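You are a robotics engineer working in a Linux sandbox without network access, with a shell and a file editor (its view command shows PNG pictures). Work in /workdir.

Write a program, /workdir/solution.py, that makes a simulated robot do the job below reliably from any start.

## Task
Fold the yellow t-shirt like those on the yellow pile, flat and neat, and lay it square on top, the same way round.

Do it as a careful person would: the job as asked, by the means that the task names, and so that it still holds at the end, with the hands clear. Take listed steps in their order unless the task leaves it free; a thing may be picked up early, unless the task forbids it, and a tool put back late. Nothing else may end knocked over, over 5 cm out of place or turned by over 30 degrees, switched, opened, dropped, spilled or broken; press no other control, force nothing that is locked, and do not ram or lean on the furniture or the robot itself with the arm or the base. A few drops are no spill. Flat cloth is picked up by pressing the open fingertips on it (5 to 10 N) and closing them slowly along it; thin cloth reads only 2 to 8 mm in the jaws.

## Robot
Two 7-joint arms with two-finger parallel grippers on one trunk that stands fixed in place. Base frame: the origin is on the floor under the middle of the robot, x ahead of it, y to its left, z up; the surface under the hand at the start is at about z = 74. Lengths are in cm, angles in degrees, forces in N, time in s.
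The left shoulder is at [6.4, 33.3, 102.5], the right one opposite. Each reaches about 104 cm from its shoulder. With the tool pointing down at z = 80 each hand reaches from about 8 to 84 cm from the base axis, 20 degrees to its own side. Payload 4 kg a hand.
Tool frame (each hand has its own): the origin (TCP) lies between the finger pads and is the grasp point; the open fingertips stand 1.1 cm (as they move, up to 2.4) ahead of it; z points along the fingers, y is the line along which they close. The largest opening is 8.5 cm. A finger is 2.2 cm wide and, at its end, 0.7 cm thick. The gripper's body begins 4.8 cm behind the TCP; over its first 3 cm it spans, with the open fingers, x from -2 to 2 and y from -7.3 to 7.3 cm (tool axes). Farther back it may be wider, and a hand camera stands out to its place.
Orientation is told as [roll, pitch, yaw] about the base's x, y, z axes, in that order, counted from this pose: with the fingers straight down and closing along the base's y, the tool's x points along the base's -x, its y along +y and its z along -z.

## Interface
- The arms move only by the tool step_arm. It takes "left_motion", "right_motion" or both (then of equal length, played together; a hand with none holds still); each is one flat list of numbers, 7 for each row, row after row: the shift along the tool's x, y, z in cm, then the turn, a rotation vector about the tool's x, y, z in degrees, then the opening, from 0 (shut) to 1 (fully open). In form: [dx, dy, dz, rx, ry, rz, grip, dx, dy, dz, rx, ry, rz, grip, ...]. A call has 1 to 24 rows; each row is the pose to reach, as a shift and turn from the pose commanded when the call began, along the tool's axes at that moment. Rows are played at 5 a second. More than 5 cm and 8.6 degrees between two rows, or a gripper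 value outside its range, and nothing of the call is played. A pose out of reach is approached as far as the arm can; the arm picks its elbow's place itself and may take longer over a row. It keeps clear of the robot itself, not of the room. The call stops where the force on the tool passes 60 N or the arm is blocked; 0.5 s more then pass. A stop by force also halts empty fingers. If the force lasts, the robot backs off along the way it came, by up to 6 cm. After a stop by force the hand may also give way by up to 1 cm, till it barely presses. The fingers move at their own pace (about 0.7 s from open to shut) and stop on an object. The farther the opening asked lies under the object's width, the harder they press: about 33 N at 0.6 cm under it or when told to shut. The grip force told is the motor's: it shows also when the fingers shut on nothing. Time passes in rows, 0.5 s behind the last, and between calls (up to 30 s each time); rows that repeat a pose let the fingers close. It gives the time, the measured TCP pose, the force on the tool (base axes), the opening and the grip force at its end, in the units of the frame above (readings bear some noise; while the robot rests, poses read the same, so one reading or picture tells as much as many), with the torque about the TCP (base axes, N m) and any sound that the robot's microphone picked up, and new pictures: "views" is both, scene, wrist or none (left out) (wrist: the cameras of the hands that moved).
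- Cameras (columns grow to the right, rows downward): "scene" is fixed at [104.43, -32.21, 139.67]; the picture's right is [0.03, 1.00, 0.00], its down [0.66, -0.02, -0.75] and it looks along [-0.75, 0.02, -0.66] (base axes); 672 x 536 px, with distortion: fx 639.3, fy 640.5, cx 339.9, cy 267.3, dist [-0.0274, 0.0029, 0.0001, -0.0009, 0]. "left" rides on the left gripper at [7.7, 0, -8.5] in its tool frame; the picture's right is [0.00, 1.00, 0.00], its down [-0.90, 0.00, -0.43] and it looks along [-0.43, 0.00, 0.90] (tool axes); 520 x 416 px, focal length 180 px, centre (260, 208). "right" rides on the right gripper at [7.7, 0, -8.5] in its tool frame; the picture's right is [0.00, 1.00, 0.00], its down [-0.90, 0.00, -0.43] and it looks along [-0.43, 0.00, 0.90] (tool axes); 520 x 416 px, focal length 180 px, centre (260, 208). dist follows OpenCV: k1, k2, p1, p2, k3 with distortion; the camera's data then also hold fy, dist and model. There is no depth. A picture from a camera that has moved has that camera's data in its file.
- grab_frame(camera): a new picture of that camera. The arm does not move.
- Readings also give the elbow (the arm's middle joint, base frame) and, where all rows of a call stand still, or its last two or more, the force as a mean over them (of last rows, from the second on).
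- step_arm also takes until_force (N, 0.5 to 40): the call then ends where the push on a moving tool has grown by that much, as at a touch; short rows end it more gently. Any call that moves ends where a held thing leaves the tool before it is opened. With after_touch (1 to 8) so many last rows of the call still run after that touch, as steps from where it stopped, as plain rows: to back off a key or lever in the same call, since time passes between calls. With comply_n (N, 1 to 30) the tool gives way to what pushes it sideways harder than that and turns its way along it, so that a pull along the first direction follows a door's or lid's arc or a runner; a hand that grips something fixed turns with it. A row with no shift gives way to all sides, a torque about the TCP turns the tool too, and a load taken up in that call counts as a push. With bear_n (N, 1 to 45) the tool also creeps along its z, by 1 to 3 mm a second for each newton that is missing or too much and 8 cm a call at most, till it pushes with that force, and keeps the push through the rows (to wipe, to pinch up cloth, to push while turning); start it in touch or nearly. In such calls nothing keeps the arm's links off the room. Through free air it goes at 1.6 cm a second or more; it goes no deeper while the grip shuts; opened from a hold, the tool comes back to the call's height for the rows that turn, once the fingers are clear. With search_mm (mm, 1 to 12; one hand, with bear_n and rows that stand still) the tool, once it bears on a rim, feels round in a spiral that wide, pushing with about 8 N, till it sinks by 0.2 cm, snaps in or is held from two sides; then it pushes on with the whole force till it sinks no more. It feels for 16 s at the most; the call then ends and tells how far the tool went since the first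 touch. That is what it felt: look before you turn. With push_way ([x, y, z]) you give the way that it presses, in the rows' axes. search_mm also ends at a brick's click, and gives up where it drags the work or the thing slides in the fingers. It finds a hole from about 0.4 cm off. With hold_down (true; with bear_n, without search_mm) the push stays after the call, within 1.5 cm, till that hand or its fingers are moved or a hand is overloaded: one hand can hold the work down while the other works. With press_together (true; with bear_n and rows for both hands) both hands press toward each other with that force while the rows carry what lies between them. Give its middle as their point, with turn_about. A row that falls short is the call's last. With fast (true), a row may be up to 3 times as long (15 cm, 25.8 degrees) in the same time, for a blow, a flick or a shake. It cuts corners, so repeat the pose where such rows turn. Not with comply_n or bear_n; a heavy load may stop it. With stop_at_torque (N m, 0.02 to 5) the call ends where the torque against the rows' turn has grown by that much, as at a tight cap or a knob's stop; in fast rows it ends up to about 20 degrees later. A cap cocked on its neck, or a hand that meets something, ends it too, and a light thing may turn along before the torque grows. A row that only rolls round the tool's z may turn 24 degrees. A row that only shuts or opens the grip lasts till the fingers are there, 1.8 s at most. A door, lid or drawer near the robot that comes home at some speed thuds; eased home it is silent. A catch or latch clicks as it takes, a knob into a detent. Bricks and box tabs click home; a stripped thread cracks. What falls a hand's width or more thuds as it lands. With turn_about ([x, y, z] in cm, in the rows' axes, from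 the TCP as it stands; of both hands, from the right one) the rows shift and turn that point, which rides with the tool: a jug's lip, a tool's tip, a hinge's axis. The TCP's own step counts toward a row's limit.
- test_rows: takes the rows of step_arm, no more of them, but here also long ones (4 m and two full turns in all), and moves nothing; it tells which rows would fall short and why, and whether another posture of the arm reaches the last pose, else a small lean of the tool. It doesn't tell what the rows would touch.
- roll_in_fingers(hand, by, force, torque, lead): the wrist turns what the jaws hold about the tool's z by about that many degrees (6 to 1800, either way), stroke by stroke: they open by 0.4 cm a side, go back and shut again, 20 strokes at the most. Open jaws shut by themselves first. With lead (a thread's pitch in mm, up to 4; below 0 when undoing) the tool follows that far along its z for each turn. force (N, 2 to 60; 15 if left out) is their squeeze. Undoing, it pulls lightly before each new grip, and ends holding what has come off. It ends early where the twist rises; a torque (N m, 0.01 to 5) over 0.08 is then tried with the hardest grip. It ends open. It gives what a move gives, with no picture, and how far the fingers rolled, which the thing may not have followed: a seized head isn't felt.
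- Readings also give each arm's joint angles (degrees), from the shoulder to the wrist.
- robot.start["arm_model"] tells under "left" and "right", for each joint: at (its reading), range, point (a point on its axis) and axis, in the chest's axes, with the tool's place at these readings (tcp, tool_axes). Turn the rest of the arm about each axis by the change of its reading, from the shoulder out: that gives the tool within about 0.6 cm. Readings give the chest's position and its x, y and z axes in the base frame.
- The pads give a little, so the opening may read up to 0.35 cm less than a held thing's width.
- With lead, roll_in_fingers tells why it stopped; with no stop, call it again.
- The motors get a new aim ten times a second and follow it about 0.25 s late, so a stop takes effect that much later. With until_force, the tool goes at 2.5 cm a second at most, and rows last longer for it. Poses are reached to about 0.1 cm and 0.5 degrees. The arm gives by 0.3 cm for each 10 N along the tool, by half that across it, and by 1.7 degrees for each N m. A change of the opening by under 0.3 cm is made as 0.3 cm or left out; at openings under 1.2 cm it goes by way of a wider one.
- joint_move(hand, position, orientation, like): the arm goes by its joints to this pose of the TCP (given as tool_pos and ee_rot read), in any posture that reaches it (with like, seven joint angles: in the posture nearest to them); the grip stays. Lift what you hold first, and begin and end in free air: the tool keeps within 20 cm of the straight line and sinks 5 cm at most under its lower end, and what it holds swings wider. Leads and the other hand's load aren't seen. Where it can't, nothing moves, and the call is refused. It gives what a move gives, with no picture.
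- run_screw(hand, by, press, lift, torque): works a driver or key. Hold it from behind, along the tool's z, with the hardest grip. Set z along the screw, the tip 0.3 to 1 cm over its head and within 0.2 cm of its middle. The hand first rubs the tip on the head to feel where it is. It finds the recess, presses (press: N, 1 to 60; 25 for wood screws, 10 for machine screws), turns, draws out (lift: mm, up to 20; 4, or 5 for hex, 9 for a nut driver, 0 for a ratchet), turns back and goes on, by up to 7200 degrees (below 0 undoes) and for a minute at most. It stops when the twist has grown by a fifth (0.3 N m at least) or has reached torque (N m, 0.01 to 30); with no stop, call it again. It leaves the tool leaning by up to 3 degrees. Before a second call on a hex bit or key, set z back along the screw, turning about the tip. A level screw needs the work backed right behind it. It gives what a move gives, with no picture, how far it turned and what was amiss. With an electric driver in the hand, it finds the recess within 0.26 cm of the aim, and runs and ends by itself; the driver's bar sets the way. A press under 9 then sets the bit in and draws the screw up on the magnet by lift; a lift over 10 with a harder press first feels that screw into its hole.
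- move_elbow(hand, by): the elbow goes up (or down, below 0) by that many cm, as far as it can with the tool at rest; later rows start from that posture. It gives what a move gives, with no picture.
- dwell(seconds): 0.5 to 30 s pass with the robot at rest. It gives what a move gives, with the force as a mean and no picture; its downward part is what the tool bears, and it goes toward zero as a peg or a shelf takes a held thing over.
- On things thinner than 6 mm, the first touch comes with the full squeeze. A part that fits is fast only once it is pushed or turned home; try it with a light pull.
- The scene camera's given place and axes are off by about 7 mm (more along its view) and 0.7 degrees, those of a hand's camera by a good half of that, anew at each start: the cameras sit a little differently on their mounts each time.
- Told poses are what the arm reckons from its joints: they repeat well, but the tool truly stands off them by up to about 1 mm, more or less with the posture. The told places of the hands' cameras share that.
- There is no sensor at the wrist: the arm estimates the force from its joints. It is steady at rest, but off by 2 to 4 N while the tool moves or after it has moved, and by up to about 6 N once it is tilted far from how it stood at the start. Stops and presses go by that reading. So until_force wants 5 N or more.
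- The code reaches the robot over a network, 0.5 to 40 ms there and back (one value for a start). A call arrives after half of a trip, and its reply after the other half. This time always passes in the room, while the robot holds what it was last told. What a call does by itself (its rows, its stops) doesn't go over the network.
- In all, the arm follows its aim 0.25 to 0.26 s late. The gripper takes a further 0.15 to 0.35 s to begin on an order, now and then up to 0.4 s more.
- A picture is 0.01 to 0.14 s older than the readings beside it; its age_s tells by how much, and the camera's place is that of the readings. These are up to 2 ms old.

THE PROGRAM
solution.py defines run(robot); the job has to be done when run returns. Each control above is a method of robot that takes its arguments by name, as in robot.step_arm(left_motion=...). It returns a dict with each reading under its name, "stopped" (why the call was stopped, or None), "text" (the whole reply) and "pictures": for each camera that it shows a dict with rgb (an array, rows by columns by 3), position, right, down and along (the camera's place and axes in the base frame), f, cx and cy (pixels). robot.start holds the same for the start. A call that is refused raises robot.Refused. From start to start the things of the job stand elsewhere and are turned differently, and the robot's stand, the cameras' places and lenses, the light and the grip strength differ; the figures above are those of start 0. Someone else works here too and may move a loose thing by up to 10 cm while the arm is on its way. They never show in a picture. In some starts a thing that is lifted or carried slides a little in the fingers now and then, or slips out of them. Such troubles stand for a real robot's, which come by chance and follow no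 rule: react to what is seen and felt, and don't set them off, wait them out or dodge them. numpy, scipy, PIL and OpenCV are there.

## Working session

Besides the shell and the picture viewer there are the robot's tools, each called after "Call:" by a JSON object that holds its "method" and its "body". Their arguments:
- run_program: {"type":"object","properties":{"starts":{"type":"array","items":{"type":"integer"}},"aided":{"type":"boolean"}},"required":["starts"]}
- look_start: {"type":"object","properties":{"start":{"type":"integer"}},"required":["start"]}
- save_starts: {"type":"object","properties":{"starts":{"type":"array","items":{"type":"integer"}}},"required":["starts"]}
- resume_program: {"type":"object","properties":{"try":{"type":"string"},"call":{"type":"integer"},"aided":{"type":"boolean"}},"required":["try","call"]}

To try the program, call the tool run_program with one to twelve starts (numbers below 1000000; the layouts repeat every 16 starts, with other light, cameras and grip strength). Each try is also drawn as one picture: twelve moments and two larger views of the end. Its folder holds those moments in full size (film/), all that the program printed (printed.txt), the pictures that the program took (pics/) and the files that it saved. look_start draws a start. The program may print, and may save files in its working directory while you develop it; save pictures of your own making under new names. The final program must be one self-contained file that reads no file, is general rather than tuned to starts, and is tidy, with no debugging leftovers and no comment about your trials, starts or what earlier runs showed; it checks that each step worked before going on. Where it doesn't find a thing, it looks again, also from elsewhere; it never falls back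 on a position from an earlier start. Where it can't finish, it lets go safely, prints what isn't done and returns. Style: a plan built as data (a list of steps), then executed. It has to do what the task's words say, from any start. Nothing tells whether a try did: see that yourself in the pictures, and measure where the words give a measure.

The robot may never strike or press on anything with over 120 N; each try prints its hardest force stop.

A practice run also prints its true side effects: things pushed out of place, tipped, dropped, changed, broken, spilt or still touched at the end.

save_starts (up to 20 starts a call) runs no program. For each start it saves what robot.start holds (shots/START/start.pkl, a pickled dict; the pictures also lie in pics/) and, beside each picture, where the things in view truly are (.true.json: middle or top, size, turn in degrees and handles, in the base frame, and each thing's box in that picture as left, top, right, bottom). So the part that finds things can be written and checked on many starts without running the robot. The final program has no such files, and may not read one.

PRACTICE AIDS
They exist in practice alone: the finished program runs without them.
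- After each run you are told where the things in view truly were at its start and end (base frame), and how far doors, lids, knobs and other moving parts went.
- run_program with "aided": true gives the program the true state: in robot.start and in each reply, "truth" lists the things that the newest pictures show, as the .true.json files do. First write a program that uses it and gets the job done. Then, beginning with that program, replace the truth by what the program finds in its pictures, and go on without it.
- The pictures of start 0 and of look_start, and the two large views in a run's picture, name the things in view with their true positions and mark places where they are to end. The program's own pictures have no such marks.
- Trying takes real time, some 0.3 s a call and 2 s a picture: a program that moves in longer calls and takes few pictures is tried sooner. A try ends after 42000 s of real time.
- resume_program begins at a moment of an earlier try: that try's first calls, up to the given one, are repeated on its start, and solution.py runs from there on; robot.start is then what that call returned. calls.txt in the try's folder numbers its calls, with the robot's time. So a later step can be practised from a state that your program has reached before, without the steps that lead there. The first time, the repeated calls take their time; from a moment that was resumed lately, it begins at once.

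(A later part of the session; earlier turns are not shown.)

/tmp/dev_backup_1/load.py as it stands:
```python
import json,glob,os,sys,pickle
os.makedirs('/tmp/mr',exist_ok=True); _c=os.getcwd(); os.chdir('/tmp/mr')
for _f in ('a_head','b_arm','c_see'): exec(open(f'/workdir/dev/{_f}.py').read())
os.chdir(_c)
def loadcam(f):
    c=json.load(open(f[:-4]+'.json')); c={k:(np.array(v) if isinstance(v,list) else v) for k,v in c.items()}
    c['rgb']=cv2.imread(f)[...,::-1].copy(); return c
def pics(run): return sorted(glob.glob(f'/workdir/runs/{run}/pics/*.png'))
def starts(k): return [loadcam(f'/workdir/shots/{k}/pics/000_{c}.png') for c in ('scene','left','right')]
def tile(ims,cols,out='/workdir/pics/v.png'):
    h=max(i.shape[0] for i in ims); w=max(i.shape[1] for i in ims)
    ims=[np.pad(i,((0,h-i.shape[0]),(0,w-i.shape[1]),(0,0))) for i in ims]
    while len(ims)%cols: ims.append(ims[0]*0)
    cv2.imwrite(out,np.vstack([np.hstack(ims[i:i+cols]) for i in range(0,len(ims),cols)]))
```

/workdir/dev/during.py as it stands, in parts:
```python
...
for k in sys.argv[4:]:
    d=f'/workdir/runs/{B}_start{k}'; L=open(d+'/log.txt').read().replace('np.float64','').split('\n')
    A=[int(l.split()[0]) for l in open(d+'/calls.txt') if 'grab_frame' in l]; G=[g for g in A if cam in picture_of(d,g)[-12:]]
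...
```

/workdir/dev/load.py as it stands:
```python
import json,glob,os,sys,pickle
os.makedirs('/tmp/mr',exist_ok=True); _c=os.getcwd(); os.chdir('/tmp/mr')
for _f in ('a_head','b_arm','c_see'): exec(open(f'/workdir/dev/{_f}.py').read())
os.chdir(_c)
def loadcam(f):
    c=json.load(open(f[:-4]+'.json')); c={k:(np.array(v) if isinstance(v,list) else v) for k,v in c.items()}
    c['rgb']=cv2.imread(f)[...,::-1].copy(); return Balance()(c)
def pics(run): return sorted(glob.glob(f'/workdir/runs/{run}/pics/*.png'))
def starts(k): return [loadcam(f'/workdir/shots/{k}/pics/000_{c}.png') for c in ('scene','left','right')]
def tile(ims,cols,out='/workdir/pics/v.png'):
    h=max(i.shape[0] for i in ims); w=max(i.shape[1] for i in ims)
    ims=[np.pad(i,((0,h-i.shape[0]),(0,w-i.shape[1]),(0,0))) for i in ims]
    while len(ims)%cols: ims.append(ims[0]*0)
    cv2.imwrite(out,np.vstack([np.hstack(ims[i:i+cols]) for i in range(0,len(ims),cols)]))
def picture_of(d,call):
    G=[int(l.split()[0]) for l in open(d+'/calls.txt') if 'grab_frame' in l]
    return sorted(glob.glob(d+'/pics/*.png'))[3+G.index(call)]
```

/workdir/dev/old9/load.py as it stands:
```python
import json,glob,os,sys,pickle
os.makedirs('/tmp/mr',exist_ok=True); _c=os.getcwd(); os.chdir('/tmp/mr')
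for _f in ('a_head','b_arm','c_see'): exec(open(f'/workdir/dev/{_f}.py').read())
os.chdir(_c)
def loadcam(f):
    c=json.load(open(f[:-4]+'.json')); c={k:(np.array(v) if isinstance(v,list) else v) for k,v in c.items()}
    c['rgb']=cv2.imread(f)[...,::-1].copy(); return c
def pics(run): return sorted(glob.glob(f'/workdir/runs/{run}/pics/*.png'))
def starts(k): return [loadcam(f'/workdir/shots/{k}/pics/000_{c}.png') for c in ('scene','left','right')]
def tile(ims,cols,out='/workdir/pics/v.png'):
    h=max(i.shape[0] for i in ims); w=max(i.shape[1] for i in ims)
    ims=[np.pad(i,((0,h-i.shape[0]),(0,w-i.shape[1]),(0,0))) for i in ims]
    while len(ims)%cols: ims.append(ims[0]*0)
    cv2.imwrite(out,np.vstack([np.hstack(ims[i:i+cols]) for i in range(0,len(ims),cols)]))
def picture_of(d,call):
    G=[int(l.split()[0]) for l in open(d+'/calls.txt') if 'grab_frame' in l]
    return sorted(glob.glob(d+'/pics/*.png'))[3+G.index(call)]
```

View /workdir/pics/v.png

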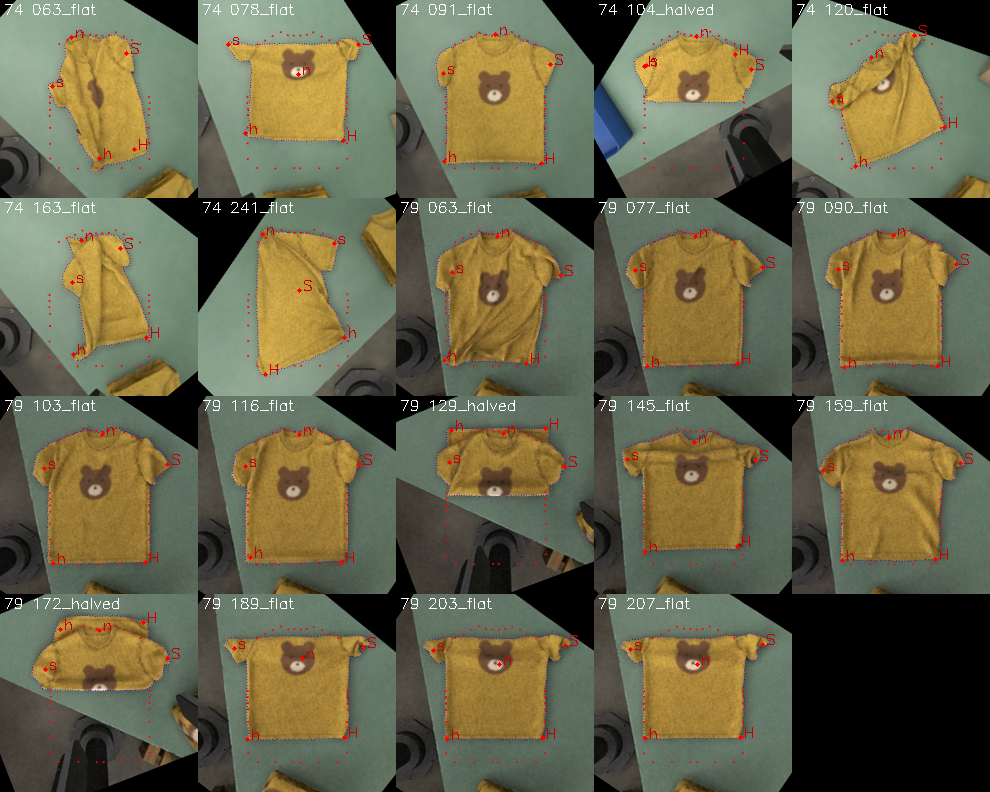

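```bash
cd /workdir; python3 dev/during.py 017 "fold the left" scene 65 68 75 76 78; for k in 65 68 69 70 71 72 75 76 77 78; do echo "--- $k"; awk '/== fold the left/{f=1} /== put the pile/{f=0} f' runs/017_start$k/log.txt | sed 's/np.float64//g' | grep -E "pinch|held at|TWIST|ON PILE|truth" | cut -c1-330; done
```

```text
--- 65
   pinch left at [40.6, -43.4, 81.3] head -74 lean 30 shift 1.9 touch (-0.22, 1.8) F 1.3 4.5 width 0.19 t=242.0
   pinch right at [45.4, -60.2, 80.8] head -74 lean 0 shift 1.9 touch (-0.13, 1.8) F -0.4 6.0 width 0.32 t=242.0
   pinch left at [40.1, -43.5, 81.3] head -74 lean 30 shift 1.9 touch (-0.29, 1.5) F 0.2 6.6 width 0.27 t=253.9
   held at [[-4.3, -8.5], [-4.7, 8.8]]
   TWIST left [0, 0] lean [30, 0]
[144] t=269.1 pile [36.5, -53.4] -73.2 expected [36.6, -53.5] size [18.2, 22.4] misfit 0.47 top 6.16 truth [([35.9, -53.9, 79.2], -74.0), ([36.2, -54.4, 77.1], -73.0), ([36.7, -54.7, 75.0], -74.0)]
[144] t=269.1 ON PILE x [-8.9, 8.6] y [-12.0, 11.8] half [9.5, 11.8] print off 0.0 0.4 collar 0.3 area 101 wrinkles 0.08 overlap [0.1, -0.1]
   truth own [[-1.0, 8.4, 6.4], [0.2, 8.7, 7.2], [-6.3, 1.5, 6.3], [-1.5, 0.7, 6.7]] neck [[0.6, 10.1, 7.2]] corners [[6.9, 11.8, 6.3], [-6.5, 10.2, 7.5], [-6.8, -10.6, 8.4], [7.9, -10.3, 7.6]] {'centre': [36.2, -53.1, 81.8], 'top_z': 84.7, 'lies_open': 0.25}
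[166] t=299.9 pile [36.5, -53.6] -72.9 expected [36.6, -53.5] size [18.2, 22.4] misfit 0.42 top 6.16 truth [([35.9, -53.9, 79.2], -74.0), ([36.2, -54.4, 77.1], -73.0), ([36.7, -54.7, 75.0], -74.0)]
[166] t=299.9 ON PILE x [-8.8, 8.7] y [-11.8, 11.8] half [9.5, 11.8] print off 0.3 0.5 collar 0.5 area 98 wrinkles 0.12 overlap [0.2, 0.0]
   truth own [[-1.0, 8.4, 6.4], [0.2, 8.7, 7.3], [-6.4, 1.5, 6.3], [-1.5, 0.7, 6.7]] neck [[0.9, 10.5, 7.9]] corners [[8.3, 10.5, 7.6], [-7.8, 8.8, 7.1], [-7.3, -9.7, 7.8], [8.3, -10.2, 7.0]] {'centre': [36.0, -53.1, 81.6], 'top_z': 84.3, 'lies_open': 0.25}
--- 68
   pinch left at [47.2, -38.8, 81.3] head -50 lean 30 shift 1.9 touch (-0.14, 2.2) F -0.1 4.9 width 0.36 t=334.9
   pinch right at [58.6, -52.1, 80.8] head -50 lean -0 shift 1.9 touch (-0.23, 2.1) F 0.6 6.0 width 0.32 t=334.9
   held at [[-4.6, -8.6], [-4.8, 8.8]]
   TWIST left [0, 0] lean [30, 0]
[171] t=345.3 pile [48.1, -49.2] -50.8 expected [47.8, -49.7] size [17.9, 22.0] misfit 0.54 top 6.19 truth [([47.8, -49.3, 79.2], -50.0), ([48.3, -50.2, 77.1], -49.0), ([48.3, -50.2, 75.0], -50.0)]
[171] t=345.3 ON PILE x [-10.1, 8.4] y [-13.8, 11.3] half [9.4, 11.6] print off -0.2 0.4 collar 0.1 area 100 wrinkles 0.08 overlap [-0.5, -0.2]
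   truth own [[-11.0, 1.4, 3.4], [-2.7, 6.7, 6.4], [-4.5, 0.9, 6.3], [-8.7, 2.6, 6.6]] neck [[0.3, 9.5, 6.7]] corners [[7.7, 9.7, 7.3], [-7.5, 9.2, 7.9], [-11.6, -8.0, 1.9], [5.8, -10.4, 8.4]] {'centre': [47.7, -47.3, 81.8], 'top_z': 84.9, 'lies_open': 0.27}
[192] t=377.4 pile [48.0, -49.2] -50.8 expected [47.8, -49.7] size [17.9, 22.0] misfit 0.58 top 6.19 truth [([47.8, -49.3, 79.2], -50.0), ([48.3, -50.2, 77.1], -49.0), ([48.3, -50.2, 75.0], -50.0)]
[192] t=377.4 ON PILE x [-10.0, 8.5] y [-13.8, 11.4] half [9.4, 11.6] print off 0.0 0.5 collar 0.3 area 93 wrinkles 0.09 overlap [-0.4, -0.2]
   truth own [[-10.8, 1.5, 3.1], [-2.6, 6.7, 6.4], [-4.5, 0.9, 6.3], [-8.9, 2.8, 6.6]] neck [[0.3, 9.5, 6.7]] corners [[8.2, 9.5, 6.9], [-6.2, 9.6, 7.4], [-11.5, -8.2, 1.8], [5.7, -10.6, 8.3]] {'centre': [47.7, -47.3, 81.6], 'top_z': 84.7, 'lies_open': 0.27}
--- 69
   pinch left at [44.9, -42.7, 81.4] head -63 lean 30 shift 1.7 touch (-0.3, 2.8) F 1.3 5.7 width 0.21 t=282.2
   pinch right at [57.9, -53.2, 81.0] head -40 lean -12 shift 1.9 touch (-0.17, 2.6) F -1.9 5.6 width 0.35 t=282.2
   pinch left at [44.6, -43.1, 81.4] head -63 lean 30 shift 1.7 touch (-0.35, 6.9) F 2.1 9.1 width 0.45 t=290.2
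   held at [[-4.3, -8.2], [-4.7, 9.0]]
   TWIST left [-23, 0] lean [30, -12]
[154] t=301.9 pile [46.7, -53.7] -36.2 expected [46.6, -52.4] size [18.0, 22.3] misfit 0.32 top 6.24 truth [([46.2, -52.9, 79.2], -35.0), ([47.4, -53.5, 77.1], -34.0), ([46.9, -53.2, 75.0], -34.0)]
[154] t=301.9 ON PILE x [-8.3, 10.1] y [-11.3, 11.5] half [9.4, 11.7] print off -0.4 1.4 collar 0.6 area 91 wrinkles 0.13 overlap [0.9, 0.8]
   truth own [[-4.2, 1.9, 6.4], [-1.0, 7.2, 6.6], [-2.2, 0.9, 7.2], [-5.0, 2.2, 6.3]] neck [[1.2, 10.9, 8.0]] corners [[9.1, -8.1, 9.0], [8.5, 9.9, 6.8], [-6.8, 10.4, 6.6], [-8.0, -9.4, 7.6]] {'centre': [45.6, -52.8, 82.1], 'top_z': 85.5, 'lies_open': 0.24}
[175] t=336.1 pile [46.7, -53.7] -36.0 expected [46.6, -52.4] size [18.0, 22.3] misfit 0.41 top 6.24 truth [([46.2, -52.9, 79.2], -35.0), ([47.4, -53.5, 77.1], -34.0), ([46.9, -53.2, 75.0], -34.0)]
[175] t=336.1 ON PILE x [-8.3, 10.3] y [-11.3, 11.8] half [9.4, 11.7] print off -0.1 1.6 collar 0.7 area 89 wrinkles 0.23 overlap [1.0, 0.9]
   truth own [[-4.3, 2.0, 6.4], [-1.0, 7.2, 6.6], [-2.2, 0.9, 7.0], [-4.9, 2.2, 6.3]] neck [[1.3, 11.1, 8.1]] corners [[9.5, -8.0, 8.5], [8.7, 9.9, 6.4], [-6.6, 10.2, 6.5], [-7.9, -9.4, 7.3]] {'centre': [45.5, -52.9, 81.9], 'top_z': 85.2, 'lies_open': 0.24}
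--- 70
   pinch left at [39.1, -39.0, 81.3] head -66 lean 29 shift 1.7 touch (-0.29, 1.1) F -0.7 4.4 width 0.36 t=238.1
   pinch right at [50.7, -49.5, 80.9] head -43 lean -12 shift 1.8 touch (-0.15, 3.4) F -0.7 6.8 width 0.44 t=238.1
   held at [[-4.7, -10.0], [-4.7, 6.5]]
   TWIST left [-22, 0] lean [29, -12]
[132] t=250.3 pile [41.2, -51.2] -41.1 expected [41.4, -49.9] size [18.1, 22.2] misfit 0.62 top 6.14 truth [([40.8, -51.3, 79.2], -35.0), ([42.0, -51.7, 77.1], -34.0), ([42.5, -51.5, 75.0], -37.0)]
[132] t=250.3 ON PILE x [-8.3, 10.3] y [-13.1, 11.7] half [9.5, 11.7] print off -0.6 -0.2 collar -0.8 area 91 wrinkles 0.08 overlap [1.1, 0.7]
   truth own [[-1.5, -1.2, 7.0], [2.5, 9.0, 7.2], [-2.4, 3.6, 6.4], [-2.7, -0.3, 6.3]] neck [[1.2, 10.5, 6.7]] corners [[7.4, -10.8, 9.4], [7.6, 10.7, 7.8], [-6.8, 9.2, 8.2], [-7.3, -12.4, 7.5]] {'centre': [39.6, -49.9, 82.0], 'top_z': 85.6, 'lies_open': 0.27}
[153] t=281.8 pile [40.9, -51.1] -42.1 expected [41.4, -49.9] size [18.1, 22.2] misfit 0.66 top 6.14 truth [([40.8, -51.3, 79.2], -35.0), ([42.0, -51.7, 77.1], -34.0), ([42.5, -51.5, 75.0], -37.0)]
[153] t=281.8 ON PILE x [-8.3, 10.3] y [-13.3, 11.7] half [9.5, 11.7] print off 0.1 -0.2 collar 1.6 area 81 wrinkles 0.17 overlap [1.3, 0.5]
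   truth own [[-1.5, -1.2, 6.9], [2.7, 8.9, 7.1], [-2.4, 3.6, 6.4], [-2.7, -0.3, 6.3]] neck [[1.2, 11.2, 7.2]] corners [[8.0, -10.5, 8.6], [8.0, 10.3, 7.0], [-7.3, 8.2, 7.1], [-7.1, -12.3, 7.2]] {'centre': [39.4, -50.0, 81.7], 'top_z': 85.1, 'lies_open': 0.27}
--- 71
   pinch left at [47.2, -39.0, 81.2] head -61 lean 22 shift 1.9 touch (-0.27, 1.9) F 0.3 5.5 width 0.3 t=330.1
   pinch right at [55.2, -53.3, 81.0] head -61 lean -12 shift 1.9 touch (-0.17, 2.4) F 0.8 6.9 width 0.42 t=330.1
   held at [[-4.8, -8.2], [-4.7, 8.2]]
   TWIST left [0, 0] lean [22, -12]
[171] t=341.4 pile [45.6, -50.2] -58.9 expected [45.4, -49.4] size [17.6, 21.7] misfit 0.26 top 6.2 truth [([45.3, -49.6, 79.2], -61.0), ([45.4, -50.6, 77.1], -60.0), ([45.7, -50.7, 75.0], -61.0)]
[171] t=341.4 ON PILE x [-8.4, 8.4] y [-11.7, 11.2] half [9.3, 11.5] print off 0.3 0.8 collar 1.3 area 85 wrinkles 0.21 overlap [0.2, 0.8]
   truth own [[0.8, 8.1, 6.4], [2.0, 9.9, 6.7], [-3.1, -0.7, 7.3], [-3.8, 2.4, 6.8]] neck [[1.2, 9.5, 8.0]] corners [[8.2, 11.5, 6.9], [-6.6, 10.8, 7.4], [-6.1, -10.3, 7.0], [6.8, -11.1, 8.6]] {'centre': [44.6, -49.2, 82.0], 'top_z': 85.1, 'lies_open': 0.24}
[191] t=370.9 pile [45.4, -50.1] -59.6 expected [45.4, -49.4] size [17.6, 21.7] misfit 0.36 top 6.2 truth [([45.3, -49.6, 79.2], -61.0), ([45.4, -50.6, 77.1], -60.0), ([45.7, -50.7, 75.0], -61.0)]
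[191] t=370.9 ON PILE x [-8.4, 8.8] y [-11.5, 11.0] half [9.3, 11.5] print off 0.2 1.0 collar 1.5 area 82 wrinkles 0.26 overlap [0.4, 0.6]
   truth own [[0.8, 8.1, 6.4], [2.1, 9.9, 6.8], [-2.9, -0.7, 7.1], [-3.7, 2.4, 6.7]] neck [[1.6, 9.5, 7.9]] corners [[8.6, 11.3, 6.2], [-6.5, 10.1, 7.0], [-6.3, -10.0, 6.9], [7.1, -10.9, 7.2]] {'centre': [44.5, -49.3, 81.8], 'top_z': 84.7, 'lies_open': 0.24}
--- 72
   pinch left at [58.4, -15.2, 81.5] head -0 lean 40 shift 1.9 touch (-0.17, 3.4) F 0.2 7.7 width 0.37 t=259.9
   pinch right at [76.7, -15.2, 81.2] head 0 lean 20 shift 1.9 touch (-0.26, 1.3) F 2.0 5.3 width 0.22 t=259.9
   pinch right at [76.7, -15.7, 81.2] head 0 lean 20 shift 1.9 touch (-0.42, 6.5) F 1.7 9.4 width 0.44 t=271.4
   held at [[-4.7, -8.0], [-4.3, 10.2]]
   TWIST left [0, 0] lean [40, 20]
[148] t=283.1 pile [67.0, -22.3] 2.5 expected [66.5, -21.8] size [17.7, 21.8] misfit 0.68 top 6.22 truth [([67.0, -22.2, 79.2], 0.0), ([68.2, -22.1, 77.1], 1.0), ([67.6, -22.1, 75.0], 0.0)]
[148] t=283.1 ON PILE x [-8.8, 10.5] y [-11.2, 11.0] half [9.3, 11.5] print off 0.3 1.3 collar -0.4 area 97 wrinkles 0.06 overlap [0.5, 0.5]
   truth own [[-2.9, 7.9, 6.4], [3.1, 6.8, 7.4], [1.4, 2.6, 6.4], [-5.9, 1.0, 6.6]] neck [[-0.2, 10.7, 6.7]] corners [[8.8, -9.2, 7.1], [10.6, 8.4, 6.7], [-5.6, 11.8, 7.1], [-7.3, -10.2, 7.4]] {'centre': [65.8, -22.3, 81.9], 'top_z': 85.1, 'lies_open': 0.27}
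[169] t=314.9 pile [67.0, -22.2] 3.3 expected [66.5, -21.8] size [17.7, 21.8] misfit 0.74 top 6.22 truth [([67.0, -22.2, 79.2], 0.0), ([68.2, -22.1, 77.1], 1.0), ([67.6, -22.1, 75.0], 0.0)]
[169] t=314.9 ON PILE x [-9.0, 10.5] y [-11.2, 11.0] half [9.3, 11.5] print off 0.1 1.1 collar -0.1 area 87 wrinkles 0.06 overlap [0.4, 0.6]
   truth own [[-3.0, 7.9, 6.4], [3.2, 6.9, 7.2], [1.3, 2.6, 6.4], [-5.9, 1.0, 6.6]] neck [[0.0, 10.7, 6.7]] corners [[8.8, -9.2, 6.8], [10.7, 8.4, 6.4], [-5.3, 11.9, 7.1], [-8.3, -9.6, 7.2]] {'centre': [65.8, -22.2, 81.6], 'top_z': 84.6, 'lies_open': 0.28}
--- 75
   pinch left at [43.2, -41.6, 81.4] head -73 lean 30 shift 1.8 touch (-0.19, 0.4) F -0.2 3.8 width 0.28 t=234.6
   pinch right at [48.3, -58.0, 80.8] head -73 lean -2 shift 1.8 touch (-0.18, 1.1) F -0.6 5.2 width 0.33 t=234.6
   held at [[-4.7, -7.9], [-4.7, 9.4]]
   TWIST left [0, 0] lean [30, -2]
[134] t=245.8 pile [38.5, -51.5] -71.9 expected [39.2, -51.0] size [17.6, 21.8] misfit 0.29 top 6.21 truth [([38.6, -51.6, 79.2], -73.0), ([38.9, -52.1, 77.1], -71.0), ([39.4, -52.2, 75.0], -75.0)]
[134] t=245.8 ON PILE x [-7.9, 8.9] y [-13.3, 11.4] half [9.3, 11.5] print off 0.3 1.0 collar 1.1 area 98 wrinkles 0.12 overlap [0.9, 0.2]
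   truth own [[-8.2, -5.1, 7.5], [3.1, 8.8, 7.4], [-4.0, 0.3, 7.3], [-3.5, 3.5, 7.1]] neck [[1.1, 10.5, 6.4]] corners [[8.1, 10.8, 8.4], [-6.5, 11.0, 7.9], [-6.5, -9.5, 8.4], [6.8, -10.8, 9.4]] {'centre': [37.8, -50.3, 82.1], 'top_z': 85.4, 'lies_open': 0.25}
[155] t=275.2 pile [38.3, -51.7] -71.2 expected [39.2, -51.0] size [17.6, 21.8] misfit 0.42 top 6.21 truth [([38.6, -51.6, 79.2], -73.0), ([38.9, -52.1, 77.1], -71.0), ([39.4, -52.2, 75.0], -75.0)]
[155] t=275.2 ON PILE x [-7.9, 9.4] y [-12.7, 11.4] half [9.3, 11.5] print off 0.3 1.2 collar 1.5 area 89 wrinkles 0.15 overlap [1.1, 0.4]
   truth own [[-8.5, -5.2, 6.9], [3.4, 9.0, 7.4], [-4.0, 0.2, 7.1], [-3.5, 3.6, 6.9]] neck [[1.7, 10.8, 6.4]] corners [[9.1, 10.5, 7.7], [-6.8, 10.4, 7.0], [-5.9, -9.7, 7.4], [7.6, -10.9, 8.1]] {'centre': [37.7, -50.3, 81.7], 'top_z': 85.0, 'lies_open': 0.26}
--- 76
   pinch left at [43.0, -45.1, 81.3] head -61 lean 30 shift 1.9 touch (-0.23, 0.0) F -2.2 2.9 width 0.44 t=239.4
   pinch right at [51.1, -60.2, 80.8] head -61 lean -2 shift 1.9 touch (-0.22, 3.6) F 0.7 6.5 width 0.31 t=239.4
   held at [[-4.7, -8.7], [-4.7, 8.4]]
   TWIST left [0, 0] lean [30, -2]
[138] t=250.2 pile [41.1, -56.0] -60.2 expected [41.3, -55.9] size [18.1, 22.4] misfit 0.42 top 6.19 truth [([41.1, -55.9, 79.2], -62.0), ([41.2, -56.9, 77.1], -61.0), ([41.8, -56.9, 75.0], -62.0)]
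[138] t=250.2 ON PILE x [-8.8, 8.9] y [-13.5, 11.2] half [9.5, 11.8] print off 0.4 0.4 collar 1.2 area 99 wrinkles 0.13 overlap [0.2, 0.1]
   truth own [[-4.4, 1.6, 7.1], [2.4, 8.3, 7.1], [-4.6, 1.3, 6.3], [-4.0, 1.2, 7.7]] neck [[1.1, 10.1, 7.9]] corners [[8.3, 10.1, 8.2], [-5.9, 10.3, 7.4], [-7.2, -9.7, 7.7], [6.7, -10.7, 8.3]] {'centre': [39.8, -55.3, 82.1], 'top_z': 85.8, 'lies_open': 0.24}
[158] t=278.3 pile [41.0, -56.1] -60.5 expected [41.3, -55.9] size [18.1, 22.4] misfit 0.45 top 6.19 truth [([41.1, -55.9, 79.2], -62.0), ([41.2, -56.9, 77.1], -61.0), ([41.8, -56.9, 75.0], -62.0)]
[158] t=278.3 ON PILE x [-8.7, 9.1] y [-12.5, 11.3] half [9.5, 11.8] print off 0.3 0.6 collar 1.8 area 94 wrinkles 0.15 overlap [0.3, 0.1]
   truth own [[-4.3, 1.6, 6.8], [2.4, 8.2, 7.2], [-4.6, 1.3, 6.3], [-3.9, 0.9, 7.4]] neck [[1.6, 10.1, 7.9]] corners [[8.9, 9.7, 6.7], [-5.2, 10.4, 7.1], [-6.9, -10.0, 6.6], [7.5, -10.0, 7.7]] {'centre': [39.7, -55.3, 81.9], 'top_z': 85.3, 'lies_open': 0.24}
--- 77
   pinch left at [48.3, -33.7, 81.3] head -41 lean 30 shift 1.9 touch (-0.13, 0.0) F -0.6 4.3 width 0.33 t=260.2
   pinch right at [61.4, -44.9, 80.8] head -40 lean -2 shift 1.9 touch (-0.3, 1.3) F -0.9 4.9 width 0.37 t=260.2
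   held at [[-4.7, -8.2], [-4.7, 9.1]]
   TWIST left [0, 0] lean [30, -2]
[145] t=270.7 pile [51.0, -44.7] -40.7 expected [50.2, -44.0] size [18.4, 22.6] misfit 0.3 top 6.19 truth [([49.8, -43.6, 79.2], -41.0), ([51.0, -44.1, 77.1], -40.0), ([51.1, -44.3, 75.0], -41.0)]
[145] t=270.7 ON PILE x [-8.7, 8.6] y [-11.2, 11.6] half [9.6, 11.9] print off 0.0 0.6 collar 0.0 area 93 wrinkles 0.22 overlap [-0.0, 1.0]
   truth own [[1.0, 8.2, 8.3], [-0.7, 8.6, 6.4], [-6.1, 0.9, 6.3], [-2.4, 1.9, 7.6]] neck [[0.2, 9.8, 8.1]] corners [[6.9, -9.7, 9.2], [6.4, 10.9, 7.2], [-6.9, 10.9, 7.3], [-6.9, -10.3, 7.8]] {'centre': [49.4, -43.2, 82.0], 'top_z': 85.1, 'lies_open': 0.23}
[166] t=302.4 pile [51.0, -44.7] -40.9 expected [50.2, -44.0] size [18.4, 22.6] misfit 0.33 top 6.19 truth [([49.8, -43.6, 79.2], -41.0), ([51.0, -44.1, 77.1], -40.0), ([51.1, -44.3, 75.0], -41.0)]
[166] t=302.4 ON PILE x [-8.7, 8.6] y [-11.3, 11.7] half [9.6, 11.9] print off 0.2 0.7 collar 0.2 area 92 wrinkles 0.12 overlap [-0.1, 1.1]
   truth own [[1.2, 8.1, 8.0], [-0.6, 8.7, 6.4], [-6.1, 1.0, 6.4], [-2.4, 1.9, 7.7]] neck [[0.3, 9.6, 7.6]] corners [[6.9, -9.7, 8.4], [7.0, 10.9, 6.7], [-6.9, 10.9, 7.0], [-6.6, -10.3, 7.8]] {'centre': [49.4, -43.3, 81.8], 'top_z': 84.7, 'lies_open': 0.24}
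--- 78
   pinch left at [43.0, -41.4, 81.4] head -63 lean 30 shift 1.6 touch (-0.25, 0.3) F -1.0 3.5 width 0.32 t=228.2
   pinch right at [57.1, -51.4, 80.8] head -37 lean -2 shift 1.9 touch (-0.2, 3.0) F 0.4 7.5 width 0.36 t=228.2
   held at [[-4.9, -9.1], [-4.8, 9.0]]
   TWIST left [-27, 0] lean [30, -2]
[132] t=238.9 pile [45.6, -51.6] -37.3 expected [45.9, -51.4] size [18.1, 22.5] misfit 0.8 top 6.21 truth [([45.1, -51.7, 79.2], -37.0), ([46.2, -52.3, 77.1], -36.0), ([45.7, -52.0, 75.0], -37.0)]
[132] t=238.9 ON PILE x [-9.9, 10.0] y [-13.6, 11.3] half [9.5, 11.8] print off -0.2 0.5 collar 0.3 area 100 wrinkles 0.25 overlap [0.4, -0.1]
   truth own [[-9.4, -2.7, 1.4], [0.3, 7.9, 6.4], [-5.0, -0.9, 6.3], [-8.7, 2.7, 6.7]] neck [[-0.9, 7.5, 6.8]] corners [[9.7, -8.8, 8.9], [6.8, 10.7, 6.3], [-7.5, 8.6, 6.6], [-7.9, -11.9, 5.3]] {'centre': [44.2, -49.5, 81.7], 'top_z': 85.4, 'lies_open': 0.26}
[153] t=271.6 pile [45.6, -51.5] -37.1 expected [45.9, -51.4] size [18.1, 22.5] misfit 0.86 top 6.21 truth [([45.1, -51.7, 79.2], -37.0), ([46.2, -52.3, 77.1], -36.0), ([45.7, -52.0, 75.0], -37.0)]
[153] t=271.6 ON PILE x [-10.0, 10.2] y [-13.5, 11.1] half [9.5, 11.8] print off -0.3 0.7 collar -0.0 area 100 wrinkles 0.19 overlap [0.3, -0.2]
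   truth own [[-9.4, -2.7, 1.5], [0.3, 7.9, 6.4], [-5.0, -0.9, 6.3], [-8.8, 2.7, 6.6]] neck [[-1.0, 7.7, 6.9]] corners [[10.0, -8.6, 8.3], [6.8, 10.6, 6.2], [-7.7, 8.6, 6.3], [-7.9, -11.9, 5.3]] {'centre': [44.2, -49.5, 81.5], 'top_z': 84.8, 'lies_open': 0.27}
```

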